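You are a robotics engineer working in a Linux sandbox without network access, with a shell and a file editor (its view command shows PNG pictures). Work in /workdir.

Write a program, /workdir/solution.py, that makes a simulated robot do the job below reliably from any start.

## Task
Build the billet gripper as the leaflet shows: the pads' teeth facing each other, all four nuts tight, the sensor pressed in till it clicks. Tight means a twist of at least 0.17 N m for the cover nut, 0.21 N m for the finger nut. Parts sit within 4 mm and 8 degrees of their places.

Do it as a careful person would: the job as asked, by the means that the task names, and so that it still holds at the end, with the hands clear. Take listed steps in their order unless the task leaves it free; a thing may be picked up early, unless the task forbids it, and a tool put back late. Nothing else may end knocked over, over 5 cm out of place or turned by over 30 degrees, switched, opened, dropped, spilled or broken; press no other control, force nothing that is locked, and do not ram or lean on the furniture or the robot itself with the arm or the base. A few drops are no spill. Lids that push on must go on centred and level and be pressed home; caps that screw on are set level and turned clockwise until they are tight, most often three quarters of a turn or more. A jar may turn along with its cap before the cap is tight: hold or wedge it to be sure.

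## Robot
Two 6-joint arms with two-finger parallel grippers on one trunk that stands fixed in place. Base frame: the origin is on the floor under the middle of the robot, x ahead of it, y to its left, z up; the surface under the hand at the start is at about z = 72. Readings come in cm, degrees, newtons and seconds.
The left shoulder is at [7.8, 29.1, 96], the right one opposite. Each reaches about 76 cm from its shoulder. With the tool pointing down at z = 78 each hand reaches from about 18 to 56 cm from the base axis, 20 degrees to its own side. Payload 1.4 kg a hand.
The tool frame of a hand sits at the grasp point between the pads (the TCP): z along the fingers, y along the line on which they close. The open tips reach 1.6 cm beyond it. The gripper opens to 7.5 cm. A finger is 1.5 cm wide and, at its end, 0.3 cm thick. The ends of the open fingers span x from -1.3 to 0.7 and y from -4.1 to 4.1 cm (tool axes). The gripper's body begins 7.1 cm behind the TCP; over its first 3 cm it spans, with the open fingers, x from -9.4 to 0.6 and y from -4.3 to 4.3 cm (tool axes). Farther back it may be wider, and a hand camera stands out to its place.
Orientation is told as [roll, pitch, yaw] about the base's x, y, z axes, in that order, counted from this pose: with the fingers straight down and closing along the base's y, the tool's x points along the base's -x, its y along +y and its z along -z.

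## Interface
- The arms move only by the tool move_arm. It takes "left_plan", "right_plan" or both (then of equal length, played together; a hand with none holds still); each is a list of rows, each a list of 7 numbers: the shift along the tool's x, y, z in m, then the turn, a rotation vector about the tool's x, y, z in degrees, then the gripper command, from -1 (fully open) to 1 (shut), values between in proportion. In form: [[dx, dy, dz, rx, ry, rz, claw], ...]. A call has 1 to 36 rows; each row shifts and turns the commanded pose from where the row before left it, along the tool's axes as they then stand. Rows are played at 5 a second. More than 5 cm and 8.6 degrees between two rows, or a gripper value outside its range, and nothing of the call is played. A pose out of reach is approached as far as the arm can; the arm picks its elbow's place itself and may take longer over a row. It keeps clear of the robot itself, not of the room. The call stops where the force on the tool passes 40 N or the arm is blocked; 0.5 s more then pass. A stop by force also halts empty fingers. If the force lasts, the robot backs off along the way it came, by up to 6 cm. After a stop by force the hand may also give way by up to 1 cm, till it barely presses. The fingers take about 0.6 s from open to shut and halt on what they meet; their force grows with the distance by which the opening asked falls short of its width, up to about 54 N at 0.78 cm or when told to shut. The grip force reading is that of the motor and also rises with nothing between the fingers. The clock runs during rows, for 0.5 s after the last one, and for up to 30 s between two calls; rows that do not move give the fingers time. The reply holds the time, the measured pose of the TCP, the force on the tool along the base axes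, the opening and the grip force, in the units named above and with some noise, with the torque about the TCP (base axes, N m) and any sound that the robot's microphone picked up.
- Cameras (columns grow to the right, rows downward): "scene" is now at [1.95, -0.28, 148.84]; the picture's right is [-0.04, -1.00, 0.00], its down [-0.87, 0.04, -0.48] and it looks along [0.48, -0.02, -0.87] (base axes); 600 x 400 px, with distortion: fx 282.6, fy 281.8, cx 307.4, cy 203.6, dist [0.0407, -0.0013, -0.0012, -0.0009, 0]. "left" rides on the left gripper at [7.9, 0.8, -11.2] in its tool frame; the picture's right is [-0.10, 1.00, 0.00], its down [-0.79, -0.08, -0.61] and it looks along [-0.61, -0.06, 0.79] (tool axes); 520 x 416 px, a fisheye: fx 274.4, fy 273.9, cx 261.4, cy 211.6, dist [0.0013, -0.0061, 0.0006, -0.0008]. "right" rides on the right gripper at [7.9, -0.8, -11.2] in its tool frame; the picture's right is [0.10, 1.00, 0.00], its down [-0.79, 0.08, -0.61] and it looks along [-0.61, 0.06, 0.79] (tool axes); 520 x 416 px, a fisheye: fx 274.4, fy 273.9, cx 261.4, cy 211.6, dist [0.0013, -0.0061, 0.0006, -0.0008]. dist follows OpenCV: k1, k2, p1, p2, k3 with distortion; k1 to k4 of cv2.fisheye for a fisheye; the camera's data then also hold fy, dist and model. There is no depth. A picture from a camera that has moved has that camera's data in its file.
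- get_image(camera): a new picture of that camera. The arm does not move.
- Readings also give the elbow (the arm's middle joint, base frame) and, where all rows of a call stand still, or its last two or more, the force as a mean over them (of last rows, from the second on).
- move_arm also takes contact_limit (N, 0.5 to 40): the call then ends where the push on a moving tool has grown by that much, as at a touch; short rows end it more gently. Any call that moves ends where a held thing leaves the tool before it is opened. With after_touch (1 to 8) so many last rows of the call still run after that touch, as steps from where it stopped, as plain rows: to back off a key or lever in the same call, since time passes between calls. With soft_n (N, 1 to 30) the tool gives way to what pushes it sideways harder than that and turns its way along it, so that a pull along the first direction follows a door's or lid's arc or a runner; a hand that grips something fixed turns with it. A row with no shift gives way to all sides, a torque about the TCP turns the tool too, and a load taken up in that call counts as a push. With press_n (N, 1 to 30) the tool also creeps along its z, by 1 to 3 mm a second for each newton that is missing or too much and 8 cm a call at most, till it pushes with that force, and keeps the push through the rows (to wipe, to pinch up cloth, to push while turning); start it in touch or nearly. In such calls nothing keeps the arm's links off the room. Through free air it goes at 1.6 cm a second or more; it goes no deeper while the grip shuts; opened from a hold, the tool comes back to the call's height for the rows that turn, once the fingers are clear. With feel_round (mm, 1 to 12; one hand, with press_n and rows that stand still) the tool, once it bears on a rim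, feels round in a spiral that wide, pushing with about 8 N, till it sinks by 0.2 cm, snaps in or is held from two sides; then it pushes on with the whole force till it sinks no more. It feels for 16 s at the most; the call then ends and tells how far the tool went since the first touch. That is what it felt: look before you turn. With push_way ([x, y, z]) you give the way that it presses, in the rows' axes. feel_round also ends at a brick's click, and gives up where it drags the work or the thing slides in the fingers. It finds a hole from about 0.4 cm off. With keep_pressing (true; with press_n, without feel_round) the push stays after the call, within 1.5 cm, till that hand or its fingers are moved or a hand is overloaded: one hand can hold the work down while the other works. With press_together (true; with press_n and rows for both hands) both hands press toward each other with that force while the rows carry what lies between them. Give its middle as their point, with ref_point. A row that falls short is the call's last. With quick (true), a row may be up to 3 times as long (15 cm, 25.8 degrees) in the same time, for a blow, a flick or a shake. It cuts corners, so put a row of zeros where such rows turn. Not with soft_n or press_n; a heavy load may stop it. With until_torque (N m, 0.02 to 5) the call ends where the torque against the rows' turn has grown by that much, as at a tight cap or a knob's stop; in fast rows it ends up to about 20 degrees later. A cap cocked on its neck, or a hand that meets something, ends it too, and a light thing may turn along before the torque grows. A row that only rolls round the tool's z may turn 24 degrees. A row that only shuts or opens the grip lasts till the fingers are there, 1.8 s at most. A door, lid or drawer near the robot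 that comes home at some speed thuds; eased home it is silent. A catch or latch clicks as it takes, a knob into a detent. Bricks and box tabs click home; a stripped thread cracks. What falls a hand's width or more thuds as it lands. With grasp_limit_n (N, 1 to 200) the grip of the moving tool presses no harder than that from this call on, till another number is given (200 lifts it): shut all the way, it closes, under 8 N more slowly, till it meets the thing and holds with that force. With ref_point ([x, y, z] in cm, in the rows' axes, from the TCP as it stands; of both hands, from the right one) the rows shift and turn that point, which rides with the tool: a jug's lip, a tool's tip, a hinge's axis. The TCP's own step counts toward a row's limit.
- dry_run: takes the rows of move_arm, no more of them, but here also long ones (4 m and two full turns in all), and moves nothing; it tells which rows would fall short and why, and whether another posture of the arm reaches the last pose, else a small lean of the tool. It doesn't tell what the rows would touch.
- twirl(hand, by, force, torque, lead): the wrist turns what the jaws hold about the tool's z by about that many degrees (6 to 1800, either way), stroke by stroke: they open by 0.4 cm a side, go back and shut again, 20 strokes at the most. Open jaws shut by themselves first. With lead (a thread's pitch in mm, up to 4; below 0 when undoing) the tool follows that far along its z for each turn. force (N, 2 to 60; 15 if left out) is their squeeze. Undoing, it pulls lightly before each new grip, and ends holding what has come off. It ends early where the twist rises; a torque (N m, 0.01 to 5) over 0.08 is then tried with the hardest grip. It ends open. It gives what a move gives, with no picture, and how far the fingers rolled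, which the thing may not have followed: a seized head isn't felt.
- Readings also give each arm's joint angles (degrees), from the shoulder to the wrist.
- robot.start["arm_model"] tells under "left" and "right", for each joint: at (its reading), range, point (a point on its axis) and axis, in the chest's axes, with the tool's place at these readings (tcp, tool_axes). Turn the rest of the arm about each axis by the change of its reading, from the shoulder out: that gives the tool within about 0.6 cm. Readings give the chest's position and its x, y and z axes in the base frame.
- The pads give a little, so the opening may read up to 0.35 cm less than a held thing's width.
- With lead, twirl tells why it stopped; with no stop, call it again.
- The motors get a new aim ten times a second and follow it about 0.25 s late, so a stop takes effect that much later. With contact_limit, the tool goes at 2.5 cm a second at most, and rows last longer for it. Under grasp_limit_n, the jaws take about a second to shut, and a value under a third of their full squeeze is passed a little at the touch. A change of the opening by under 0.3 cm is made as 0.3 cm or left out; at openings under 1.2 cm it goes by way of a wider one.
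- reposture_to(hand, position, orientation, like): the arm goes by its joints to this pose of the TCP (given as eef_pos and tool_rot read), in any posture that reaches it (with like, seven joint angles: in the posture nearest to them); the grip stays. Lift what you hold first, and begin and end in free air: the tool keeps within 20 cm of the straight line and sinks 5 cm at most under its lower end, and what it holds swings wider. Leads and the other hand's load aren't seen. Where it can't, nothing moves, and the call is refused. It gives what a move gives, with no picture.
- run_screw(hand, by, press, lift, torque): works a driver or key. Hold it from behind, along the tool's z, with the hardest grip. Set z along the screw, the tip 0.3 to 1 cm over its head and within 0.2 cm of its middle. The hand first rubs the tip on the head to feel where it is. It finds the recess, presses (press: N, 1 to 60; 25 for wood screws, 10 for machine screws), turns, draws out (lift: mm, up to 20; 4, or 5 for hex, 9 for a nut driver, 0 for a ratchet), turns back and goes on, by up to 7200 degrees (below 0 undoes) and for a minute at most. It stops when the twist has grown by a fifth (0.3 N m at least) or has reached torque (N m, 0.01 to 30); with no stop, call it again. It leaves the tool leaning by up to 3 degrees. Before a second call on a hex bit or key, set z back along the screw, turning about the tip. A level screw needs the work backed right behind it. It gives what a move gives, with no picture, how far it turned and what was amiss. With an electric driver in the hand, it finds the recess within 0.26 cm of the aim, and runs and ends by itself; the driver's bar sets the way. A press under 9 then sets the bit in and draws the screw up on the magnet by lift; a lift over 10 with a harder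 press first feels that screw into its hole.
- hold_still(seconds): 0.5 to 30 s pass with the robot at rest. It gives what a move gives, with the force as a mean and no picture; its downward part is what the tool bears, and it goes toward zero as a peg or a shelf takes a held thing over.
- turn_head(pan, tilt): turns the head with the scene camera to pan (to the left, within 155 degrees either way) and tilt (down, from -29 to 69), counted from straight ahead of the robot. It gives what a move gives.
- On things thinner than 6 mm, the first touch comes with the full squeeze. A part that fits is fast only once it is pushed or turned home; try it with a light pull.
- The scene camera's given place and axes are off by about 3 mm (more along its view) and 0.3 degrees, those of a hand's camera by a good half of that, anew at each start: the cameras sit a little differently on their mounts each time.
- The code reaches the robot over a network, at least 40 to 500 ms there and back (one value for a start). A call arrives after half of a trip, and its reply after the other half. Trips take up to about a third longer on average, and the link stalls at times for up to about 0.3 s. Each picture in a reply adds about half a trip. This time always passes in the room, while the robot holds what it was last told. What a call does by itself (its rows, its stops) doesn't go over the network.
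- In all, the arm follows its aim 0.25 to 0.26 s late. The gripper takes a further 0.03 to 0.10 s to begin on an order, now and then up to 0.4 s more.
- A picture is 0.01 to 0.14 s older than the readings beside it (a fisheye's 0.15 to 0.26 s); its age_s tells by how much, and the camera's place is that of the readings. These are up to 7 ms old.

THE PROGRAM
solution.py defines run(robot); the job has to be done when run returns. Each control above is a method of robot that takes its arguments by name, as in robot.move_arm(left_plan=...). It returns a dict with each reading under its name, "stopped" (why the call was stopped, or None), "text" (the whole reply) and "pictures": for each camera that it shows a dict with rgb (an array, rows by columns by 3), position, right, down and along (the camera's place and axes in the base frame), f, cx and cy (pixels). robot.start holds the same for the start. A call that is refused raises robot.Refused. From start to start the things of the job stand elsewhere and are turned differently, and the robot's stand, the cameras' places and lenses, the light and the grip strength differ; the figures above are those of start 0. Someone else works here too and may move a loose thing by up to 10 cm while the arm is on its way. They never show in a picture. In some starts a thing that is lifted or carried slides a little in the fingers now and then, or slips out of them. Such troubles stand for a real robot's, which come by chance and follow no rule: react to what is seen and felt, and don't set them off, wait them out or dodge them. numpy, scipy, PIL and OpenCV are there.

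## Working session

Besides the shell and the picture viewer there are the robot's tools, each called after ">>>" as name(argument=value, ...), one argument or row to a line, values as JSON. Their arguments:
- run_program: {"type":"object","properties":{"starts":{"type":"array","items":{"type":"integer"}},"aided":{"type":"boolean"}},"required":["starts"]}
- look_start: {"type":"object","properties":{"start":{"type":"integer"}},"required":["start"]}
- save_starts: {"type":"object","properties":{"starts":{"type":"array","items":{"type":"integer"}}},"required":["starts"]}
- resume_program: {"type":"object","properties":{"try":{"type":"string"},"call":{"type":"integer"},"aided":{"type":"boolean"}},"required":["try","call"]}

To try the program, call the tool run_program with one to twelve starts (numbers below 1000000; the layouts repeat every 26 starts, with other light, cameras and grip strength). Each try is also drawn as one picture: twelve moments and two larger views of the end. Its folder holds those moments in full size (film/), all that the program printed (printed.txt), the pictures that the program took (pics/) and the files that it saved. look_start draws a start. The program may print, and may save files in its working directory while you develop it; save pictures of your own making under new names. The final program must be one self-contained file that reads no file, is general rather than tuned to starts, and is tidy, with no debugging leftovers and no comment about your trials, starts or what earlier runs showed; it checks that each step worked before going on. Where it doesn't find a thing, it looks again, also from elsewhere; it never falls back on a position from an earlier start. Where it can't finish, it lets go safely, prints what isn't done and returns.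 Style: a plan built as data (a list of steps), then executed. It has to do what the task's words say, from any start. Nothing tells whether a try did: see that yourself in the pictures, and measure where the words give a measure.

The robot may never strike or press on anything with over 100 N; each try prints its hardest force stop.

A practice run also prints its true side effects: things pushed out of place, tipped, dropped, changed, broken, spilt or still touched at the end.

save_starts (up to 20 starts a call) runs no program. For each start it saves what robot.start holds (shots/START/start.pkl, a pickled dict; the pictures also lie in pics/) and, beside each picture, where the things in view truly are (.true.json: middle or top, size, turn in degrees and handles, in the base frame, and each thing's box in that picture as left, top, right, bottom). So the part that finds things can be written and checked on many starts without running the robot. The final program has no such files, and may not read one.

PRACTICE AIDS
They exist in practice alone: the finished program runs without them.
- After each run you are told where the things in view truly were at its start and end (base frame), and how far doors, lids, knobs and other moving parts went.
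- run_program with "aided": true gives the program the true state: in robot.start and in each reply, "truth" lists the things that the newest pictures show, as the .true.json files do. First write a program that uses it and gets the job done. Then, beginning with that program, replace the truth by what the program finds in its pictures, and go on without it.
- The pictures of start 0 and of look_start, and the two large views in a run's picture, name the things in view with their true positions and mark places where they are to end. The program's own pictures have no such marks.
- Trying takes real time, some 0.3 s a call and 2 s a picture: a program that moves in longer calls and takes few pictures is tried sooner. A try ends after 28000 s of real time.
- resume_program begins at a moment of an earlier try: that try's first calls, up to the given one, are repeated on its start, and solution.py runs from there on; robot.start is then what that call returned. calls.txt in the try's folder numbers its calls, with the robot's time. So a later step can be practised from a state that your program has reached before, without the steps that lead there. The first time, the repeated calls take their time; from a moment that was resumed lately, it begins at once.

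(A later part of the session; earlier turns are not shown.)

```bash
cd /workdir; cat src/7_*; 
```

```text
# ---------------------------------------------------------------- handling the parts

SPOTS = np.mgrid[-0.7:0.71:0.035, -0.7:0.71:0.035].reshape(2, -1).T
SUPPORT_PLAY = spread(0.15, 0.06, 0, 0, 0, 0.7)


def place_in_housing(step):
    """Where the leaflet shows a step's part."""
    supports = [other for other in STEPS if other.name == step.support]
    return place_in_housing(supports[0]) @ step.seat if supports else step.seat


class Aim:
    """A held part and the seat that it is meant for."""

    def __init__(self, arm, support, seat, planned):
        self.arm, self.thing, self.support, self.viewers, self.marks = arm, arm.load, support, [arm], []
        self.rim, self.drift, self.chances = -np.inf, np.zeros(3), None
        self.relative = min((seat @ turn('z', spin) for spin in self.thing.kind.spins),
                            key=lambda relative: gap(support.pose @ relative, planned)[1])

    def seat(self):
        return self.support.pose @ self.relative

    def tool(self, height, x=0.0, y=0.0):
        """The tool pose that holds the part so far over and beside its seat."""
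        return shift(x, y, height) @ self.seat() @ inverse(self.thing.pose)

    def nose(self):
        return apply(self.thing.pose, self.thing.kind.nose)

    def off(self):
        """How far the part's nose is from its seat, and the part's turn from there in degrees."""
        return -self.arm.miss(self.tool(0), self.nose()) / [1, 1, 1, RAD, RAD, RAD]

    def arc(self, level):
        """If the shoulder alone lowers the part to a level: its turn, the part's x, y and heading there,
        and how these follow the wrist's three joints."""
        J = jacobian(self.arm.side, self.arm.true_joints(), self.nose())
        J[3:] /= RAD
        off, slope = self.off(), J[:, 1] / J[2, 1]
        return ((level - off[2]) / J[2, 1], (off + slope * (level - off[2]))[[0, 1, 5]],
                (J - np.outer(slope, J[2]))[[0, 1, 5], 3:])

    def steer(self, level, spot):
        """Turns the wrist until the shoulder's arc would take the part to this spot of the level."""
        arm = self.arm
        within = np.array([0.05, 0.05, 99 if self.thing.kind.spins == ROUND else 5 / self.thing.kind.size.max()])
        for k in range(5):
            _, landing, J = self.arc(level)
            miss, J = (np.r_[spot, 0] - self.drift - landing) / within, J / within[:, None]
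            if np.linalg.norm(miss) < 1 + 0.2 * k:
                return
            used = [0, 1, 2] if abs(miss[2]) > 0.7 else [0, 1]
            change = np.zeros(6)
            change[3:][used] = np.linalg.lstsq(J[:, used], miss, rcond=None)[0]
            change[3:] *= np.linalg.norm(J * change[3:], axis=0) > 0.6
            arm.nudge(change)

    def swing(self, level, pace=0.4):
        """Takes the part to a level with the shoulder, the wrist resting in the middle of its friction."""
        arm, change = self.arm, np.zeros(6)
        change[1] = self.arc(level)[0]
        taut = np.where([0, 1, 0, 1, 1, 1], arm.q + arm.trail(arm.q, np.sign(change)), arm.command)
        rows = 1 + int(abs(change[1]) / pace)
        arm.play(*(taut + change * k / rows for k in range(rows + 1)))

    def poise(self, level):
        """Holds the part square, a little over a level, with the joints relaxed, and weighs where its seat may be."""
        self.arm.settle(self.tool(level + 0.6), self.nose(), (0.25, 0.3, 0.8), tries=2)
        self.arm.play(self.arm.q + self.arm.trail(self.arm.q, 0))
        knowledge, nose = self.arm.knowledge, pose(apply(self.seat(), self.thing.kind.nose))
        J = (adjoint(inverse(nose)) @ (knowledge.frame(self.thing)[1] - knowledge.frame(self.support)[1]))[:2]
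        doubt = J @ knowledge.doubt @ J.T + 0.08 ** 2 * np.eye(2)
        trace('poise', np.sqrt(np.diag(doubt)))
        self.rim, self.chances = -np.inf, (1 + (SPOTS @ np.linalg.inv(doubt) * SPOTS).sum(1) / 5) ** -3

    def tap(self, level, spot=None):
        """Lifts the part clear of all that it has touched, lowers it on a spot or the likeliest one, and tells where it stops."""
        clear = max(level, self.rim)
        for _ in range(3):
            if self.off()[2] < clear + 0.25:
                self.swing(clear + 0.6, 1)
        spot = SPOTS[self.chances.argmax()] if spot is None else spot
        self.steer(level, spot)
        meant = self.arc(level)[1]
        self.swing(level - 0.8)
        stop = self.off()[:3]
        trace('tap', spot, meant, self.arc(level)[1], self.off())
        self.drift += 0.4 * (np.clip(self.arc(level)[1] - meant, -0.5, 0.5) - self.drift)
        self.chances *= 1 - 0.9 * np.exp(-((SPOTS - stop[:2]) ** 2).sum(1) / 0.12 ** 2)
        self.rim = max(self.rim, stop[2])
        return stop


class Fitter(Bench):
    """Fetches the parts and fits them."""

    def __init__(self, robot):
        super().__init__(robot)
        self.built = {}

    def seat(self, step):
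        return self.built[step.support].pose @ step.seat

    # -------- choosing

    def free_spots(self, thing, rests, berth=0.0, count=10):
        """For each rest: poses on the bare table, clear of everything else, in which a thing could be set down."""
        kind = thing.kind
        taken = np.zeros(EXTENT, np.uint8)
        for other in self.standing():
            if other is not thing:
                fill(taken, cells(apply(other.pose, other.kind.shape.corners())), 1)
        fill(taken, cells(apply(self.housing.pose, square(-9.5 - berth, 5.5 + berth, -12 - berth, 12 + berth, 0))), 1)
        width = cv2.distanceTransform((self.top & (taken == 0)).astype(np.uint8), cv2.DIST_L2, 5) * CELL
        points, clear = places()[::4, ::4].reshape(-1, 3), width[::4, ::4].ravel()
        size = np.ptp(apply(rests[-1], kind.shape.corners()), axis=0)[:2]
        reach = np.array([np.linalg.norm((points - shoulder(arm.side))[:, :2], axis=1) for arm in self.arms])
        merit = np.minimum(clear - np.hypot(*size) / 2, 4) - 0.15 * np.abs(reach.min(0) - 38) \
            - 0.3 * np.maximum(reach.max(0) - 54, 0) * (reach.max(0) < 66)
        merit[(clear < size.min() / 2 + 2) | (points[:, 0] < 22)] = -np.inf
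        spots = []
        while len(spots) < count / len(rests) ** 0.5 and np.isfinite(merit.max()):
            spots.append(points[merit.argmax()])
            merit[np.linalg.norm(points - spots[-1], axis=1) < 8] = -np.inf

        def fits(T):
            return width[tuple(np.clip(cells(apply(T, kind.shape.points[::4])), 0, EXTENT - 1).astype(int).T)].min() > 1.3

        sites = [[shift(*spot[:2], self.table()) @ turn('z', heading) @ rest
                  for spot in spots for heading in range(0, kind.period(rest), 10 if size.max() > 15 else 20) or [0]] for rest in rests]
        return list(filter(None, (list(filter(fits, poses)) for poses in sites)))

    def plan(self, thing, step, favourite=None):
        obstacles = self.obstacles(thing)
        carry = plan_carry(thing, self.seat(step), step.rise, [], self.arms, obstacles, favourite)
        if carry is None or carry.cost > 7:
            carry = plan_carry(thing, self.seat(step), step.rise,
                               self.free_spots(thing, thing.kind.way_up(thing.pose)), self.arms, obstacles, favourite)
        return carry

    def choose(self, step):
        """The part that is easiest to bring to its seat, and the first carry. Where there is none, it makes way for one."""
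        for k in range(7):
            self.search(step.kind, self.needed(step.kind) if k else 1)
            carries = [(thing, carry) for thing in self.spares(step.kind) if (carry := self.plan(thing, step))]
            if carries:
                return min(carries, key=lambda pair: pair[1].cost)
            if k == 0:
                for thing in self.spares(step.kind):
                    self.upset.add(thing.kind)
                    self.inspect_any(thing.centre())
            elif not (k < 3 and self.make_room(step.kind) or any(map(self.shove, self.spares(step.kind)))):
                break
        raise Trouble('no %s is within reach' % step.kind.name)

    def search(self, kind, count):
        """Looks for missing things with the head, then with the hands: first at doubtful finds and where the head's view is blocked."""
        if len(self.sure(kind)) >= count:
            return
        bare = self.allowed & (np.abs(apply(inverse(self.housing.pose), places()))[..., :2] > PLATE[:2]).any(2)
        hidden = bare & ~self.survey()
        for thing in self.loose(kind):
            if len(self.sure(kind)) < count and thing in self.loose() and thing not in self.sure(kind):
                self.inspect_any(thing.centre())
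        points = places()[::20, ::20][bare[::20, ::20]]
        dark = cv2.GaussianBlur(hidden.astype(np.float32), (0, 0), 20)[::20, ::20][bare[::20, ::20]]
        merit = np.minimum(dark, 0.25) - np.linalg.norm(points - self.housing.centre(), axis=1) / 200
        merit[SHELF.holds(points + 10 * UP)] = -np.inf
        if kind in self.last_seen:
            merit += 0.5 * ramp(np.linalg.norm((points - self.last_seen[kind])[:, :2], axis=1), 25, 0)
        while len(self.sure(kind)) < count and np.isfinite(merit.max()):
            point = points[merit.argmax()]
            picture, distance = self.inspect_any(point), np.linalg.norm(points - point, axis=1)
            trace('search', kind.name, point, bool(picture), np.array([t.score for t in self.loose(kind)]))
            done = distance < (6 if picture else 1)
            if picture:
                back = inverse(self.camera(picture))
                done |= (distance < 12) & np.all([picture.shows(apply(back, points + off)) for off in circle(0, 0, 2.5, 1, 4)], 0)
            merit[done] = -np.inf
        if not self.spares(kind):
            raise Trouble('no %s is to be seen' % kind.name)

    def inspect_any(self, point):
        """Looks at a place with the nearer hand that can; tells whether one could."""
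        for arm in sorted(self.arms, key=lambda arm: np.linalg.norm(shoulder(arm.side) - point)):
            try:
                return self.inspect(arm, point, arm.tool())
            except Trouble:
                continue
        return None

    # -------- picking up and setting down

    def inspect(self, arm, point, then, across=np.zeros(3)):
        """Looks closely, from well above and across a direction, at what lies round a point."""
        tools, costs = (np.concatenate(parts) for parts in zip(*(self.viewpoints(arm, point, d) for d in (21, 26, 32, 39))))
        if not len(tools):
            raise Trouble('the %s hand cannot get a view' % arm.name)
        rays = (tools @ arm.mount)[:, :3, 3] - point
        distance = np.linalg.norm(rays, axis=1)
        detour = np.abs(arm.joints_at(tools) - arm.joints_at(then)).max(1)
        sight = self.obstacles(*self.loose()).above(point + rays[:, None] * np.linspace(0.08, 0.6, 20)[:, None], 0.8).min(1)
        arm.claw = -1.0
        self.travel(arm, tools[np.argmin(0.5 * costs + detour / 30 + distance / 8 + 8 * ramp(rays[:, 2] / distance, 0.8, 0.2)
                                         + 5 * ramp(sight, 1, -2) + 8 * np.abs(rays @ across) / distance)])
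        picture, _ = self.look(arm)
        self.take_stock(picture, point, 17)
        return picture

    def reach(self, arm, goal, within):
        """Goes down to a pose from just above it; after a miss once more, allowing for the miss, unless something is in the way."""
        allowance = UP * (0.15 + 0.13 * ramp(arm.q[2], 85, 55))
        for _ in range(2):
            arm.glide(pose(allowance) @ goal)
            first = arm.miss(goal, (0, 0, TIP))[:3]
            if np.linalg.norm(first) > 1:
                break
            arm.settle(goal, within=within, tries=3)
            if np.abs(arm.miss(goal, (0, 0, TIP))[:3]).max() < within[1] + 0.22:
                return
            trace('reach again', first, arm.miss(goal, (0, 0, TIP))[:3], arm.reply[arm.name + '_force'])
            if arm.reply[arm.name + '_force'][2] > 9:
                break
            allowance += 0.7 * first
            arm.glide(self.over(arm, goal, 1.8), wait=1)
        arm.resync()
        arm.bar(goal)
        raise Trouble('the %s hand does not get down to its place' % arm.name)

    def gone(self, arm, thing):
        """Looks at a thing; tells whether its place is in view and it is not there."""
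        picture, (seen,) = self.look(arm, thing)
        points = apply(inverse(self.camera(picture)) @ thing.pose, thing.kind.shape.points)
        return not seen and picture.shows(points, thing).mean() > 0.5

    def pick(self, thing, carry):
        """Takes hold of a thing and lifts it; tells whether it was still where it had been seen."""
        arm, grasp = carry.arm, carry.grasp
        relative = inverse(thing.pose) @ carry.source.tool
        arm.open_to(max(carry.source.opening, 4.5) if self.obstacles().clearance(
            (shift(z=2.5) @ carry.source.tool)[None], 4.5) > 0.5 else carry.source.opening)
        self.travel(arm, self.over(arm, carry.source.tool, 2.5))
        if self.gone(arm, thing) or gap(thing.pose @ relative, carry.source.tool)[0] > 1:
            return False
        arm.open_to(carry.source.opening)
        arm.settle(self.over(arm, thing.pose @ relative, 2.2), within=(0.12, 0.4, 2.0))
        if self.gone(arm, thing):
            return False
        meant = thing.pose @ relative
        self.reach(arm, meant, (0.08, 0.1, 1.5))
        trace('pick miss', arm.miss(meant, (0, 0, TIP)) * [1, 1, 1, 57, 57, 57])
        arm.set_jaws(0)
        trace('closed', arm.opening, grasp.grip.width)
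        if not -0.45 < arm.opening - grasp.grip.width < 0.25:
            thing.missed.append(grasp.grip)
            arm.set_jaws(carry.source.opening)
            self.withdraw(arm)
            return False
        swung = 1 + abs(grasp.grip.skew) / 4
        self.knowledge.hold(thing, arm, meant, grasp.held, spread(0.07 * swung, 0.02, 0.07 * swung, 0.5, 0.7 * swung, 0.5))
        arm.load, arm.width = thing, arm.opening
        self.withdraw(arm, 2.5)
        self.check_load(arm)
        return True

    def withdraw(self, arm, height=3.0):
        why = arm.glide(self.over(arm, arm.tool(), height), wait=2)
        if why:
            raise Trouble('the %s hand was stopped: %s' % (arm.name, why))

    def check_load(self, arm, *others, viewer=None):
        """Measures the held thing, allowing for more slip if it is not where it was; tells whether it was seen."""
        thing = arm.load
        if arm.opening < arm.width - 0.3:
            raise Trouble('the %s has slipped out of the hand' % thing.kind.name)
        picture, _ = self.look(viewer or arm, *others)
        for slip, least in ((0, 0.55), (0.1, 0.5), (0.4, 0.45)):
            self.knowledge.loosen(thing, spread(slip, 0, slip, 0, 25 * slip, 0))
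            seen = self.measure(picture, thing, least if picture.arm is arm else 0.45)
            if seen is not False:
                return bool(seen)
< truncated lines 285-314 >
...ry and self.pick(thing, carry):
            return carry
        thing.failures += 1
        self.upset.add(thing.kind)
        return None

    def fetch(self, step):
        """Gets a part into a hand that can take it to its seat."""
        self.check_support(step)
        for _ in range(12):
            thing, carry = self.choose(step)
            carry = self.take(thing, carry, lambda arm: self.plan(thing, step, arm))
            if carry and carry.final:
                return carry
            if carry:
                self.set_down(carry.arm, carry.target)
        raise Trouble('the %s could not be picked up' % step.kind.name)

    def hemmed_in(self, kind, earlier):
        """The spare parts near the housing that would be hard to reach once these steps are done."""
        coming = [Thing(step.kind, pose(off) @ self.housing.pose @ place_in_housing(step), None)
                  for step in earlier for off in circle(0, 0, 1, 0, 4)]
        later = Obstacles([self.housing] + coming, self.wall, self.table())
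        return [thing for thing in self.spares(kind)
                if np.linalg.norm(thing.centre() - self.housing.centre()) < 22 + kind.size.max() / 2
                and min(site_costs(kind, [thing.pose], arm, grasps(kind), later, 2.5)[0].min() for arm in self.arms) > 3]

    def move_aside(self, thing):
        """Sets a part down well away from the housing and from the others; tells whether that could be planned."""
        step = next(step for step in STEPS[::-1] if step.kind is thing.kind)

        def plan(favourite=None):
            return plan_carry(thing, self.housing.pose @ place_in_housing(step), step.rise,
                              self.free_spots(thing, thing.kind.way_up(thing.pose), 6), self.arms,
                              self.obstacles(thing), favourite, aside=True)

        planned = plan()
        if planned and (carry := self.take(thing, planned, plan)):
            self.set_down(carry.arm, carry.target)
        return bool(planned)

    def make_room(self, kind):
        """Moves aside a part that lies next to a spare one of this kind; tells whether there was one."""
        for thing in self.spares(kind):
            others = [other for part in PARTS for other in self.spares(part) if other is not thing]
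            distances = [np.linalg.norm(apply(other.pose, other.kind.shape.points) - thing.centre(), axis=1).min() for other in others]
            for k in np.argsort(distances):
                if distances[k] < 9 + kind.size.max() / 2 and self.move_aside(others[k]):
                    return True
        return False

    def shove(self, thing):
        """Pushes a thing that cannot be picked up to a better place; tells whether that could be planned."""
        ways = [way for length in (3, 5, 8) for way in circle(0, 0, length, 0, 18)
                if self.top[tuple(np.clip(cells(thing.centre() + way * (1 + 3 / length)), 0, EXTENT - 1).astype(int))]]
        planned = plan_shove(thing, ways, self.arms, self.obstacles(thing), self.obstacles())
        if not planned:
            return False
        (arm, start, stroke), before = planned, thing.centre()
        trace('shove', arm.name, apply(start, (0, 0, 1.6)) - before, stroke, np.arccos(-start[2, 2]) / RAD)
        arm.open_to(0)
        self.travel(arm, self.over(arm, start, 2.5))
        if not self.gone(arm, thing):
            start = shift(*(thing.centre() - before)[:2]) @ start
            arm.settle(self.over(arm, start, 2), within=(0.15, 0.4, 2))
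            start = shift(z=-np.clip(self.obstacles(thing).clearance(start[None], 0)[0] - 0.2, 0, 1)) @ start
            arm.glide(start, pace=0.08)
            trace('behind', arm.miss(start, (0, 0, 1.6))[:3])
            arm.glide(pose(stroke) @ start, pace=0.12, wait=2)
            trace('shoved', arm.miss(pose(stroke) @ start, (0, 0, 1.6))[:3], arm.reply[arm.name + '_force'])
            arm.glide(pose(stroke * (1 - 0.5 / np.linalg.norm(stroke)) + 0.5 * UP) @ start)
            self.withdraw(arm, 4)
        self.upset.add(thing.kind)
        self.inspect_any(before + stroke / 2)
        return True

    def clear_for(self, steps):
        """Finds all the parts, and moves aside those that the growing assembly would put out of reach."""
        for k, step in enumerate(steps):
            if step.kind in (later.kind for later in steps[k + 1:]):
                continue
            self.search(step.kind, step.kind.count)
            for _ in range(4 if k else 0):
                for thing in self.hemmed_in(step.kind, steps[:k])[-1:]:
                    if not self.move_aside(thing):
                        self.inspect_any(thing.centre())

    def put_back(self, arm):
        """Sets whatever a hand holds down on a free spot, or lets it go as low over one as the fingertips allow."""
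        thing, held, options = arm.load, inverse(arm.load.pose), []
        grasp, sites = Grasp(held, held, arm.width, Grip(None, 0, arm.width)), self.free_spots(thing, thing.kind.rests, count=25)
        for height in (0, 0.6, 1.2, 2):
            for spots in sites:
                raised = [shift(z=height + 0.4) @ spot for spot in spots]
                costs, spins, openings = site_costs(thing.kind, raised, arm, [grasp], self.obstacles(), 3.0)
                options += [(cost + 2 * thing.kind.attitude(spot) + np.linalg.norm(spot[:3, 3] - thing.centre()) / 30,
                             Stop(shift(z=height) @ spot @ spin, None, opening))
                            for cost, spot, spin, opening in zip(costs[:, 0], spots, spins[:, 0], openings[:, 0]) if np.isfinite(cost)]
            if options:
                return self.set_down(arm, min(options, key=lambda option: option[0])[1])
        raise Trouble('there is no place for the %s' % thing.kind.name)

    def recover(self):
        """After a mishap: takes the hands clear, empties them and looks at everything anew."""
        for arm in self.arms:
            arm.resync()
            if arm.load:
                self.upset.add(arm.load.kind)
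            if arm.load and arm.opening < arm.width - 0.3:
                self.last_seen[arm.load.kind] = arm.tool()[:3, 3]
                self.knowledge.things.remove(arm.load)
                arm.load = None
            if not arm.load and arm.claw > 0.9:
                arm.set_jaws(arm.opening + 1.0)
            if self.obstacles().clearance(arm.tool()[None], arm.opening, 1.2)[0] < 4:
                self.withdraw(arm, 4)
        if all(arm.out() for arm in self.arms):
            self.park(*self.arms)
        for arm in self.arms:
            if arm.load:
                self.put_back(arm)
        self.survey()

    # -------- fitting

    def movables(self, step):
        """The fitted parts under a step's seat that have some play."""
        return [] if step.support == 'housing' else [self.built[name] for name in (step.support, step.clamps) if name]

    def check_support(self, step):
        """Measures from above where these parts stand now, since the held part will hide them."""
        things = self.movables(step)
        if things:
            self.knowledge.loosen(things[0], SUPPORT_PLAY, *things[1:])
            picture = self.inspect_any(apply(self.seat(step), step.kind.nose))
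            for thing in things if picture else ():
                self.measure(picture, thing)
            trace('support', bool(picture), (inverse(self.housing.pose) @ things[0].pose - place_in_housing(things[0].step))[:3, 3], np.sqrt(np.diag(self.knowledge.doubt)[things[0].slot])[:3])

    def call_witness(self, arm, point):
        """Brings the other hand's camera to see the held part from another side; lists that arm if it can."""
        other, thing = self.other(arm), arm.load
        tools, costs = (np.concatenate(parts) for parts in zip(*(self.viewpoints(other, point, d) for d in (20, 24, 29, 35, 42))))
        rays = point - (tools @ other.mount)[:, :3, 3]
        distance = np.linalg.norm(rays, axis=1)
        own = (point - (arm.tool() @ arm.mount)[:3, 3])[:2]
        across = np.abs(rays[:, 0] * own[1] - rays[:, 1] * own[0]) / np.linalg.norm(own) / distance
        merit = 6 * np.minimum(across, 0.75) - distance / 6 - 0.4 * costs
        hand, points = gripper_shape(arm.opening), apply(thing.pose, thing.kind.shape.points[::3])
        options = []
        for k in np.argsort(-merit)[:250]:
            if len(options) < 25 and self.apart(other, other.joints_at(tools[k])) > APART + 1:
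                eye = apply(inverse(arm.tool()), (tools[k] @ other.mount)[:3, 3])
                options.append((merit[k] - 4 * hand.hides(points, eye, 0.1).mean(), k))
        for _, k in sorted(options, reverse=True)[:8]:
            if self.route(other, tools[k])[1] > APART:
                self.travel(other, tools[k], beside=True)
                return [other]
        return []

    def watch(self, aim_at):
        """Measures the held part and its support with both hands' cameras; tells whether one of them saw the part."""
        seen = [self.check_load(aim_at.arm, *aim_at.marks, viewer=viewer) for viewer in aim_at.viewers]
        trace('watch', seen, aim_at.off())
        return any(seen)

    def check_hold(self, step, aim_at, short):
        """Makes sure that the hand can take the part down to this height over its seat, as the part now sits in the grip."""
        arm, tools = aim_at.arm, np.array([aim_at.tool(short + 0.4), aim_at.tool(step.rise + 0.7)])
        trace('hold', self.obstacles().clearance(tools, arm.width, 0)[0], arm.room_at(tools))
        if not (self.obstacles().clearance(tools, arm.width, 0)[0] > 0 and arm.room_at(tools).min() > 0):
            raise Trouble('the %s sits badly in the hand' % step.kind.name)

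    def line_up(self, step, arm, planned, short):
        """Holds the part over its seat and measures both, from two sides where the other hand can help."""
        thing, support = arm.load, self.built[step.support]
        aim_at = Aim(arm, support, step.seat, planned)
        aim_at.marks = self.movables(step)
        if aim_at.marks:
            self.knowledge.loosen(support, SUPPORT_PLAY / 9, *aim_at.marks[1:])
        self.check_hold(step, aim_at, short)
        self.travel(arm, aim_at.tool(step.rise + 1.4))
        trace('hover', aim_at.off())
        self.watch(aim_at)
        aim_at.viewers += self.call_witness(arm, apply(thing.world(), thing.kind.nose))
        self.watch(aim_at)
        self.check_hold(step, aim_at, short)
        spare = [aim_at.tool(height, x, y) for height in (step.rise + 1, -1) for x, y, _ in circle(0, 0, 1.5, 0, 4)]
        spare = [q for q in arm.joints_at(np.array(spare)) if np.isfinite(q).all()]
        if aim_at.viewers[1:] and not arm.gets_past(spare):
            trace('witness goes')
            self.park(aim_at.viewers.pop())
        arm.glide(aim_at.tool(step.rise + 0.7), wait=2)
        if not self.watch(aim_at):
            raise Trouble('the %s is not seen in the hand' % thing.kind.name)
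        return aim_at

    def insert(self, step, aim_at, short):
        """Taps the part on the rim till it sinks, and works it down to this height over its seat; tells whether it got there."""
        arm, level = aim_at.arm, step.rise
        for taps in (14, 16, 8):
            aim_at.poise(level)
            if not any(aim_at.tap(level)[2] < level - 0.3 for _ in range(taps)):
                break
            while aim_at.off()[2] > short + 0.15:
                before = aim_at.off()[2]
                arm.glide(aim_at.tool(max(before - 1.5, short - 0.4)), pace=0.12)
                trace('down', aim_at.off())
                if aim_at.off()[2] > before - 1:
                    break
            for force in ((0, 0, -4), (-1.5, 0, -5), (1.5, 0, -5)):
                if aim_at.off()[2] > short + 0.25:
                    arm.push(self.housing.pose[:3, :3] @ force, aim_at.nose())
                    trace('pushed', aim_at.off())
            if abs(aim_at.off()[2] - short) > 0.25:
                self.knowledge.loosen(arm.load, spread(0.2, 0, 0.2, 0, 2, 0))
                self.watch(aim_at)
            level = aim_at.off()[2]
            if level < short + 0.25:
                if np.linalg.norm(aim_at.off()[:2]) > 0.2:
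                    arm.play(arm.q + arm.trail(arm.q, 0))
                    arm.settle(aim_at.tool(level), aim_at.nose(), (0.12, 0.3, 2), tries=3)
                    trace('centred', aim_at.off())
                return True
        return False

    def settle_in(self, thing, height=0.0, lean=0.2, play=1.0):
        """Notes that a fitted part is so far over its seat, and how far it may lean and have turned."""
        self.knowledge.lay(thing, shift(z=height) @ self.seat(thing.step),
                           spread(0.06, 0.06, 0.06 + lean / 30, lean, lean, play), self.built[thing.step.support])

    def leave(self, step, carry, height=0.0):
        arm, thing = carry.arm, carry.arm.load
        self.let_go(arm, carry.target.opening)
        thing.fitted, thing.step, self.built[step.name] = True, step, thing
        self.settle_in(thing, height, thing.kind.lean)
        self.withdraw(arm, step.rise + 0.3)
        if not self.confirm(arm, thing):
            self.last_seen[thing.kind] = thing.centre()
            self.upset.add(thing.kind)
            self.knowledge.things.remove(self.built.pop(step.name))
            raise Trouble('the %s is not in its place' % step.name)

    def reclaim(self, step, height):
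        """Whether the step's part is on its seat: fitted before, or lost over it and seen to have landed there."""
        point = apply(self.seat(step), step.kind.nose)
        if step.name not in self.built and np.linalg.norm(self.last_seen.get(step.kind, np.inf) - point) < 6:
            picture = self.inspect_any(point)
            thing = self.knowledge.add(step.kind, self.seat(step))
            thing.fitted, thing.step = True, step
            self.settle_in(thing, height, max(thing.kind.lean, 1))
            if picture and self.confirm(picture.arm, thing):
                self.built[step.name] = thing
            else:
                self.knowledge.things.remove(thing)
        return step.name in self.built

    def confirm(self, arm, thing):
        """Whether a fitted part is seen where it should be, from here or from two other sides."""
        point, eyes = apply(thing.pose, thing.kind.nose), []
        while not self.look(arm, thing)[1][0]:
            if len(eyes) == 2:
                return False
            eyes.append((arm.tool() @ arm.mount)[:3, 3])
            tools, costs = (np.concatenate(parts) for parts in zip(*(self.viewpoints(arm, point, d) for d in (19, 23, 28))))
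            places = (tools @ arm.mount)[:, :3, 3]
            novelty = np.minimum(np.linalg.norm(places[:, None] - eyes, axis=2).min(1), 12)
            arm.claw = -1.0
            self.travel(arm, tools[np.argmax(novelty - costs - np.linalg.norm(places - point, axis=1) / 2 + places[:, 2] / 4)])
        return True
```

```bash
cd /workdir; sed -n 283,318p src/7_*; cat src/6_*
```

```text
            if seen is not False:
                return bool(seen)
        return False

    def let_go(self, arm, opening):
        arm.load = None
        arm.resync()
        arm.set_jaws(opening)

    def set_down(self, arm, target):
        thing = arm.load
        self.travel(arm, shift(z=3) @ target.thing @ inverse(thing.pose))
        self.check_load(arm)
        goal = target.thing @ inverse(thing.pose)
        arm.glide(shift(z=0.5) @ goal)
        arm.glide(shift(z=-0.15) @ goal, pace=0.1)
        where = thing.world()
        self.let_go(arm, target.opening)
        self.put(thing, where, 0.2)
        self.withdraw(arm)

    def take(self, thing, carry, plan):
        """Looks closely at a thing, from another side after each failure, plans again with what that shows,
        and picks it up; gives the carry if it worked."""
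        self.last_seen[thing.kind] = thing.centre()
        across = turn('z', 70 * thing.failures)[0, :3] * (thing.failures > 1)
        picture = self.inspect(carry.arm, thing.centre(), carry.source.tool, across)
        if thing in self.loose() and thing.kind.attitude(thing.pose):
            picture = self.inspect(carry.arm, thing.centre(), carry.source.tool, thing.pose[:3, 2] * (1 - UP))
        carry = thing in self.loose() and self.measure(picture, thing) and plan(carry.arm)
        trace('carry', thing.kind.name, *((carry.arm.name, carry.cost, 'final' if carry.final else 'relay', carry.grasp.grip, tilt_of(carry.source.tool), tilt_of(carry.target.tool)) if carry else ['none']))
        if carry and self.pick(thing, carry):
            return carry
        thing.failures += 1
        self.upset.add(thing.kind)
        return None

# ---------------------------------------------------------------- looking and getting about

APART = 2.5


def legs_through(corners):
    return [np.linspace(a, b, 2 + int(np.abs(b - a).max() / 1.5)) for a, b in zip(corners, corners[1:])]


class Bench:
    """The work place: what stands where, how to look at it, and how to get a hand there."""

    def __init__(self, robot):
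        self.robot, self.knowledge = robot, Knowledge()
        self.arms = [Arm(robot, name, self.knowledge) for name in SIDES]
        self.housing, self.top, self.paper, self.allowed, self.wall = None, None, None, None, []
        self.last_seen, self.upset, self.refuted = {}, set(), []
        for arm in self.arms:
            picture = self.picture(arm)
            arm.mount = inverse(arm.told) @ picture.told
            self.measure_mount(picture)
            arm.resync()

    def other(self, arm):
        return self.arms[arm is self.arms[0]]

    def loose(self, kind=None):
        return [thing for thing in self.knowledge.things
                if not thing.fitted and thing.holder is None and kind in (None, thing.kind)]

    def table(self):
        return TABLE if self.housing is None else self.housing.pose[2, 3] - 0.12

    def needed(self, kind):
        return kind.count - sum(thing.kind is kind for thing in self.knowledge.things if thing.fitted or thing.holder)

    def spares(self, kind):
        """The likeliest loose things of a kind, no more of them than are still needed."""
        return sorted(self.loose(kind), key=lambda thing: -thing.credit())[:self.needed(kind)]

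    def sure(self, kind):
        """The spare things of a kind that have been seen well."""
        return [thing for thing in self.spares(kind) if thing.credit() > 0.58]

    def standing(self):
        """All that stands on the table, without the doubtful finds of a kind whose number is full."""
        return [thing for thing in self.knowledge.things if thing.holder is None
                and (thing.fitted or thing.score > 0.58 and self.needed(thing.kind) or thing in self.spares(thing.kind))]

    def obstacles(self, *without):
        things = [thing for thing in self.standing() if thing not in without]
        return Obstacles(things, self.wall, self.table())

    # -------- pictures

    def picture(self, arm):
        """A new picture from a hand's camera, or from the head's for None, once the arm has stopped swaying."""
        time.sleep(0.3)
        camera = arm.name if arm else 'scene'
        picture = Picture(self.robot.get_image(camera=camera)['pictures'][camera])
        picture.arm = arm
        return picture

    def camera(self, picture):
        return self.knowledge.camera(picture.arm, picture)[0]

    def screen(self, picture, loose=True):
        """Notes what may block the picture's view: the arms and the things known so far."""
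        back = inverse(self.camera(picture))
        picture.screens = [(thing, thing.kind.shape, back @ thing.world(), 0.08) for thing in self.knowledge.things
                           if loose or thing.fitted or thing.holder]
        for arm in self.arms:
            picture.screens.append((None, gripper_shape(arm.opening), back @ arm.tool(), 0.15 if picture.arm else 2))
            if arm is not picture.arm:
                picture.screens.append((None, arm.shape(), back, 0.5))
        picture.screens.append((None, SHELF, back, 1.8))

    def measure(self, picture, thing, least=0.45, trust=True):
        """Fits a thing's edges near where it is expected and learns from that; tells whether it was there."""
        self.screen(picture)
        shape = thing.kind.shape
        expected, H, doubt = self.knowledge.expect(picture.arm, picture, thing)
        points, pixels, _, weights = picture.outline(shape, expected, thing)
        if weights.sum() < (50 if thing is self.housing else 10):
            return None
        motion = picture.motion(expected, points, pixels)
        blur = np.sqrt(np.einsum('nij,jk,nik->n', motion, doubt, motion).mean())
        fits = [picture.fit(shape, expected, doubt, None, thing, (2.5, 1.5, 1, 0.7, 0.7)[2 if blur < 1.2 else 0:])]
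        if blur > 2 or fits[0].quality < 0.55:
            start = picture.slide(shape, expected, int(np.clip(3 * blur, 6, 45)), thing)
            fits.append(picture.fit(shape, expected, doubt, start, thing, (4, 2.5, 1.5, 1, 0.7, 0.7)[1 if blur < 6 else 0:]))
        if thing.holder and blur > 6 and thing.kind.size.max() > 4:
            about = inverse(thing.pose) @ shift(z=TIP)
            for pitch in (-14, -7, 7, 14):
                start = picture.slide(shape, expected @ about @ turn('y', pitch) @ inverse(about), 15, thing)
                fits.append(picture.fit(shape, expected, doubt, start, thing, (4, 2.5, 1.5, 1, 0.7, 0.7)))
        fit = max(fits, key=lambda fit: fit.quality)
        away = untwist(inverse(expected) @ fit.pose)
        surprise = np.sqrt(away @ np.linalg.solve(doubt, away))
        trace('measure', picture, thing, fit, blur, surprise)
        if trust and picture.arm and fit.quality > 0.55:
            if thing.holder and surprise > 3.5:
                self.knowledge.loosen(thing, spread(0.3, 0.03, 0.3, 0.5, 4, 0.5))
                return self.measure(picture, thing, least, False)
            if surprise > 4.5 and thing in [self.housing] + self.loose():
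                self.knowledge.distrust(picture.arm, surprise / 2)
                if thing is not self.housing:
                    self.knowledge.loosen(thing, spread(0.1, 0.1, 0.1, 1, 1, 1))
                return self.measure(picture, thing, least, False)
        if fit.quality < least or surprise > 6:
            return False
        self.knowledge.learn(expected, H, doubt, fit)
        return True

    def measure_mount(self, picture):
        """Learns from the open fingertips how the camera sits on its hand."""
        picture.screens = []
        expected, H, doubt = self.knowledge.expect_fingertips(picture.arm)
        fit = max((picture.fit(FINGERTIPS, expected, doubt, start, None, (4, 2.5, 1.5, 1, 0.7, 0.7))
                   for start in (None, picture.slide(FINGERTIPS, expected, 10))), key=lambda fit: fit.quality)
        if fit.quality > 0.55:
            self.knowledge.learn(expected, H, doubt, fit)

    def look(self, arm, *things):
        """Takes a picture and measures the housing, where it is near, and these things in it."""
        picture = self.picture(arm)
        if np.linalg.norm(self.camera(picture)[:3, 3] - self.housing.centre()) < 38:
            self.measure(picture, self.housing)
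        return picture, [self.measure(picture, thing) for thing in things]

    def perched(self, picture, centre, radius, inside):
        """The small parts that the picture shows lying on the fitted cover. From then on they count as blocking its view."""
        covers = [thing for thing in self.knowledge.things if thing.fitted and thing.kind is COVER]
        kinds = [kind for kind in PARTS if kind in self.upset and kind.size.max() < 6 and self.needed(kind)]
        if not (covers and kinds):
            return []
        corners, deck = apply(covers[0].pose, COVER.shape.corners()), np.zeros(EXTENT, np.uint8)
        fill(deck, cells(corners), 1)
        camera, height = self.camera(picture), corners[:, 2].max() + 0.1 - TABLE
        view = TopView(picture, shift(z=-height) @ camera, self.top, centre, radius)
        view.colours['table'] = view.seen
        finds = [find._replace(pose=shift(z=height) @ find.pose)
                 for find in view.find(kinds, inside & (deck > 0), kinds if picture.arm else ()) if find.score > 0.55]
        picture.screens += [(find, find.kind.shape, inverse(camera) @ find.pose, 0.2) for find in finds]
        return finds

    def take_stock(self, picture, centre=None, radius=None):
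        """Replaces what is known of the loose things in view by what the picture shows."""
        self.screen(picture, loose=False)
        camera, known = self.camera(picture), self.loose()
        inside = np.ones(EXTENT, bool) if centre is None else np.linalg.norm((places() - centre)[..., :2], axis=2) < radius - 3
        fitted = [thing.kind for thing in self.knowledge.things if thing.fitted]
        kinds = [kind for kind in PARTS + (BLOCK,) if fitted.count(kind) < kind.count]
        finds, view = self.perched(picture, centre, radius, inside), TopView(picture, camera, self.top, centre, radius, self.paper)
        for find in finds + view.find(kinds, self.allowed & inside, [kind for kind in self.upset if picture.arm or kind.size.max() > 4]):
            where = apply(find.pose, find.kind.middle)
            if self.paper[tuple(np.clip(cells(where).astype(int), 0, EXTENT - 1))]:
                continue
            clear = picture.shows(apply(inverse(camera) @ find.pose, find.kind.shape.points), find).mean()
            twins = [thing for thing in known if thing.kind is find.kind
                     and np.linalg.norm(thing.centre() - where) < 2 + find.kind.size.max() / 4]
            if twins:
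                known.remove(twins[0])
                if clear < 0.6 or (twins[0].verified and not picture.arm and np.linalg.norm(twins[0].centre() - where) < 1):
                    continue
            elif len(self.knowledge.things) >= 23 or find.score < self.least_score(picture, find.kind, where):
                continue
            thing = twins[0] if twins else self.knowledge.add(find.kind, find.pose)
            self.put(thing, find.pose)
            thing.score = find.score
            thing.verified = bool(picture.arm) and np.linalg.norm(camera[:3, 3] - where) < 30 and clear > 0.6
        for thing in known:
            where, points = thing.centre(), apply(inverse(camera) @ thing.pose, thing.kind.shape.points)
            near = centre is None or np.linalg.norm((where - centre)[:2]) < radius - 3 - thing.kind.size.max() / 2
            if near and picture.shows(points).mean() > 0.8 and (picture.arm or thing.kind is not BLOCK):
                self.knowledge.things.remove(thing)
                if picture.arm and thing.kind in self.upset:
                    self.refuted.append((thing.kind, where))
        return view

    def least_score(self, picture, kind, point):
        """How well a new find has to match: better where a close look has found no such thing before."""
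        if any(other is kind and np.linalg.norm(place - point) < 3 for other, place in self.refuted):
            return 0.62 if picture.arm else np.inf
        return 0.45

    def put(self, thing, T, slack=0.6):
        """Notes that a thing lies, in the rest that is nearest to this pose, on the table, the base plate or the cover."""
        rest = thing.kind.rests[thing.kind.attitude(T)]
        axis = 0 if abs(rest[2, 2]) > 0.9 else 2
        heading = (np.arctan2(T[1, axis], T[0, axis]) - np.arctan2(rest[1, axis], rest[0, axis])) / RAD
        laid = shift(z=self.table()) @ turn('z', heading if thing.kind.period(rest) else 0) @ rest
        away = apply(T, thing.kind.middle) - apply(laid, thing.kind.middle)
        laid = shift(*away[:2]) @ laid
        over = (np.abs(apply(inverse(self.housing.pose) @ laid, thing.kind.shape.points))[:, :2] < PLATE[:2]).all(1).mean()
        over *= thing.kind in self.upset
        lean = 0.1 + 40 * (0 < over < 0.8) / thing.kind.size.max()
        height = DECK if away[2] > DECK - 2 else PLATE[2] * min(1.5 * over, 1)
        self.knowledge.lay(thing, shift(z=height) @ laid, spread(slack, slack, 0.3 if over else 0.03, lean, lean, 8 * slack), self.housing)

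    # -------- the head's view

    def face(self, point):
        self.robot.turn_head(pan=float(np.arctan2(point[1], point[0]) / RAD),
                             tilt=float(min(np.arctan2(149 - TABLE, np.hypot(*point[:2])) / RAD, 68)))
        self.knowledge.head_moved()

    def find_housing(self):
        for target in (None, (52, 0), (40, -35), (40, 35), (15, -50), (15, 50)):
            if target:
                self.face(target)
            picture = self.picture(None)
            self.screen(picture)
            finds = TopView(picture, picture.told).find([HOUSING])
            if finds and finds[0].score > 0.5:
                self.housing = self.knowledge.add(HOUSING, finds[0].pose)
                self.housing.fitted = True
                self.knowledge.lay(self.housing, finds[0].pose, spread(1, 1, 0.2, 0.02, 0.02, 2))
                return
        raise Trouble('the housing is nowhere to be seen')

    def map_table(self, picture):
        """Finds the extent of the table top and the leaflet that stands on it."""
        self.screen(picture, loose=False)
        view = TopView(picture, self.camera(picture))
        back, left, _ = np.moveaxis(apply(inverse(self.housing.pose), places()), -1, 0)
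        paper = ((view.colours['white'] > 0.5) & (back > 7) & (back < 60) & (np.abs(left) < 38)).astype(np.uint8)
        outlines, _ = cv2.findContours(cv2.morphologyEx(paper, cv2.MORPH_CLOSE, disc(3)), cv2.RETR_EXTERNAL, cv2.CHAIN_APPROX_SIMPLE)
        cv2.drawContours(paper, outlines, -1, 1, -1)
        paper &= cv2.dilate(cv2.morphologyEx(paper, cv2.MORPH_OPEN, disc(15)), disc(8))
        if paper.any():
            spots = cv2.convexHull(np.argwhere(paper))[:, 0]
            fill(paper, spots, 1)
            foot = np.c_[CORNER + spots * CELL, np.full(len(spots), TABLE + 2)]
            self.wall = [foot + k * (0.8 * self.housing.pose[:3, 0] + 2 * UP) for k in range(14)]
        near = (np.abs(back) < 36) & (np.abs(left) < 56)
        bare = cv2.morphologyEx((view.colours['table'] > 0.5).astype(np.uint8), cv2.MORPH_OPEN, disc(6))
        top = np.zeros_like(bare)
        fill(top, np.argwhere((bare > 0) & near & (paper == 0)), 1)
        self.paper = paper > 0
        self.top = (top > 0) & (paper == 0) & (view.seen > 0)
        self.allowed = near & (cv2.erode(paper, disc(10)) == 0) & ((cv2.dilate(top, disc(10)) > 0) | (view.seen == 0))

    def survey(self):
        """With the arms out of the way, sees from the head where everything is; gives the places in plain view."""
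        self.park(*self.arms)
        if self.housing is None:
            self.find_housing()
            self.face(apply(self.housing.pose, (-5, 0, 0)))
        picture = self.picture(None)
        self.measure(picture, self.housing, 0.3)
        if self.top is None:
            self.map_table(picture)
        return self.take_stock(picture).seen > 0

    # -------- moving

    def raised(self, arm, T, height, nearer=0.0):
        """The pose lifted to a height, and moved towards or from the shoulder as far as the reach demands."""
        inward = shoulder(arm.side)[:2] - T[:2, 3]
        options = np.array([shift(*((nearer + back) * inward / np.linalg.norm(inward)), max(height - T[2, 3], 0)) @ T
                            for back in sorted(np.arange(-12, 20, 0.5), key=abs)])
        return next(iter(options[arm.room_at(options) > 1.5]), T)

    def over(self, arm, T, height):
        return self.raised(arm, T, T[2, 3] + height)

    def apart(self, arm, q):
        """The least room between the two arms, with this one at q."""
        a, b = arm.balls(q), self.other(arm).balls()
        return (np.linalg.norm(a[:, None, :3] - b[:, :3], axis=2) - a[:, None, 3] - b[:, 3]).min()

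    def route(self, arm, goal):
        """The corners of a free way in joint angles, no higher than the obstacles demand, and its room from the other arm."""
        obstacles, start = self.obstacles(), arm.tool()
        carried = arm.carried()
        top, home = max(start[2, 3], goal[2, 3]), aim(shoulder(arm.side) + (28, 0, 4), 0, 10)
        ways = [(top + rise, nearer, []) for rise in (0, 2, 4, 7, 10, 14, 18, 23) for nearer in (0, 4)[:1 + (rise > 3)]]
        routes = ([self.raised(arm, start, height, nearer), *via, self.raised(arm, goal, height, nearer)]
                  for height, nearer, via in ways + [(92, 0, [home]), (100, 0, [home]), (96, 6, [home])])
        distance, angle = gap(start, goal)
        margin, height = (0.4, 0.3) if distance < 2.5 and angle < 12 else (1.2, 1.0)
        best, apart = None, min(self.apart(arm, arm.true_joints()), APART + 1)
        for route in routes:
            corners = [arm.true_joints()] + [arm.joints_at(T) for T in route + [goal]]
            if not np.isfinite(corners).all():
                continue
            legs = legs_through(corners)
            tools = [arm.tool(leg) for leg in legs]
            middle, free = np.vstack(tools[1:-1]), arm.room_at(np.vstack(tools))
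            ends = [obstacles.clearance(leg, arm.opening, 0.2, carried) for leg in (tools[0], tools[-1][::-1])]
            nearest = min(self.apart(arm, q) for q in np.vstack(legs)[::3]) if self.other(arm).out() else np.inf
            faults = [height - obstacles.clearance(middle, arm.opening, margin, carried).min(),
                      (TABLE + 7.5 - arm.lowest(middle).min()) / 12 * (distance > 10),
                      (min(free[0], free[-1], 1.5) - free.min() - 0.5) / 2,
                      *(min(heights[0], 0.3) - heights.min() - 0.2 for heights in ends),
                      0.2 - obstacles.clearance(middle, arm.opening, 0.2, carried).min()]
            if nearest < 10 and max(faults[1:]) < 0.8 and not arm.gets_past(corners[1:]):
                nearest = -np.inf
            fault = max(0.7 * np.tanh(max(faults[0], apart - nearest - 0.3) / 2), *faults[1:])
            trace('route', faults)
            if best is None or fault < best[0]:
                best = fault, corners, nearest
            if fault <= 0:
                break
        if best is None or best[0] > 0.8:
            raise Trouble('no free way for the %s hand' % arm.name)
        return best[1:]

    def lowered(self, arm, corners):
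        """The same way as low as is safe, so that a load that slips has not far to fall.
        It stays above the loose things round it, since someone may have moved them."""
        tools = arm.tool(np.vstack(legs_through(corners)))
        tops = [apply(thing.pose, thing.kind.shape.corners())[:, 2].max() for thing in self.loose()
                if np.linalg.norm(tools[:, :2, 3] - thing.centre()[:2], axis=1).min() < 18]
        obstacles, load = self.obstacles(), np.array([apply(T, arm.carried()) for T in tools])
        spare = np.min([obstacles.clearance(tools, arm.opening, 2.4), obstacles.above(load, 5).min(1),
                        arm.lowest(tools) - max([self.table() + 2.1] + tops)], 0) - 1.2
        drops = [(arm.room_at(shift(z=-drop) @ tools) > 1.5) & (drop <= spare) for drop in np.arange(0.5, 25, 0.5)]
        heights = tools[:, 2, 3] - 0.5 * np.cumprod(drops, 0).sum(0)
        heights[[0, -1]] = tools[[0, -1], 2, 3]
        marks = np.array([apply(T, [(0, 0, 0), (0, 8, 0), (-8, 0, -6)])[:, :2] for T in tools])
        along = np.r_[0, np.cumsum(np.linalg.norm(np.diff(marks, axis=0), axis=2).max(1))]
        tools[:, 2, 3] = np.minimum(tools[:, 2, 3], (heights - 1.5 * np.abs(along[:, None] - along)).max(1))
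        kept = [0]
        for k in range(1, len(tools) - 1):
            if max(np.divide(gap(tools[kept[-1]], tools[k + 1]), (2.5, 4.5))) > 1 and gap(tools[kept[-1]], tools[k])[0] > 0.3:
                kept.append(k)
        return [*arm.joints_at(tools[kept]), corners[-1]]

    def travel(self, arm, goal, wait=3, beside=False):
        """Takes the tool to a pose in free air, with the other arm out of the way unless it is to work beside it."""
        if not beside:
            self.park(self.other(arm))
        for _ in range(2):
            corners, _ = self.route(arm, goal)
            if arm.load and not beside:
                corners = self.lowered(arm, corners)
            readings = [q - arm.error(q) for before, q in zip(corners, corners[1:]) if np.abs(q - before).max() > 0.05]
            why = arm.follow(*readings, pace=1.0 if arm.load is None else 0.6, wait=wait)
            if why:
                raise Trouble('the %s hand was stopped on its way: %s' % (arm.name, why))
            if np.abs(arm.command - arm.q - arm.trail(arm.q, 0)).max() < 4:
                return
            arm.resync()
            trace('lagged', gap(arm.tool(), goal))
            if gap(arm.tool(), goal)[0] < (1.5 if wait else 3):
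                break
        if gap(arm.tool(), goal)[0] > 3:
            if not beside:
                arm.bar(goal)
            raise Trouble('the %s hand falls short of its goal' % arm.name)

    def park(self, *arms):
        """Takes arms to their rests, the one with the freer way first."""
        arms = [arm for arm in arms if arm.out()]
        if len(arms) > 1:
            arms.sort(key=lambda arm: -self.route(arm, arm.rest)[1])
        for arm in arms:
            self.travel(arm, arm.rest, wait=0, beside=True)
            arm.resync()

    def viewpoints(self, arm, point, distance, margin=3.0):
        """Tool poses from which the hand's camera sees a point from this far, with the cost of each."""
        ahead = (7.9 - 0.37 * distance, 0, 0.93 * distance - 11.2)
        tools = np.array([aim(point, heading, tilt) @ shift(*ahead @ -np.eye(3))
                          for heading in range(-180, 180, 10) for tilt in range(-30, 51, 10)])
        costs = posture_cost(arm, tools, 0)
        costs[self.obstacles().clearance(tools, WIDEST, margin) < margin] = np.inf
        return tools[np.isfinite(costs)], costs[np.isfinite(costs)]

    def calibrate(self, arm):
        """Looks at the housing from several sides, which teaches the filter the arm's errors."""
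        point = apply(self.housing.pose, (0, 0, 4))
        tools, costs = (np.concatenate(parts) for parts in zip(*(self.viewpoints(arm, point, d, 4.0) for d in (22, 28, 34))))
        angles, chosen = arm.joints_at(tools), []
        for _ in range(min(7, len(tools))):
            novelty = np.min([np.linalg.norm((angles - angles[k]) * [1, 1, 1, 1, 1, 0.6], axis=1) for k in chosen] or [0 * costs], 0)
            distance = np.linalg.norm(tools[:, :3, 3] - point, axis=1)
            chosen.append(int(np.argmax(novelty - 6 * costs - 1.5 * distance)))
        seen = 0
        while chosen:
            k = chosen.pop(int(np.argmin([np.abs(angles[k] - arm.q).max() for k in chosen])) if seen else 0)
            if arm.room_at(tools[k]) < 1.5:
                continue
            self.travel(arm, tools[k])
            picture = self.picture(arm)
            if seen < 3:
                self.measure_mount(picture)
            seen += bool(self.measure(picture, self.housing))
        if len(tools) and seen < 3:
            raise Trouble('the %s hand\'s camera does not find the housing' % arm.name)
```

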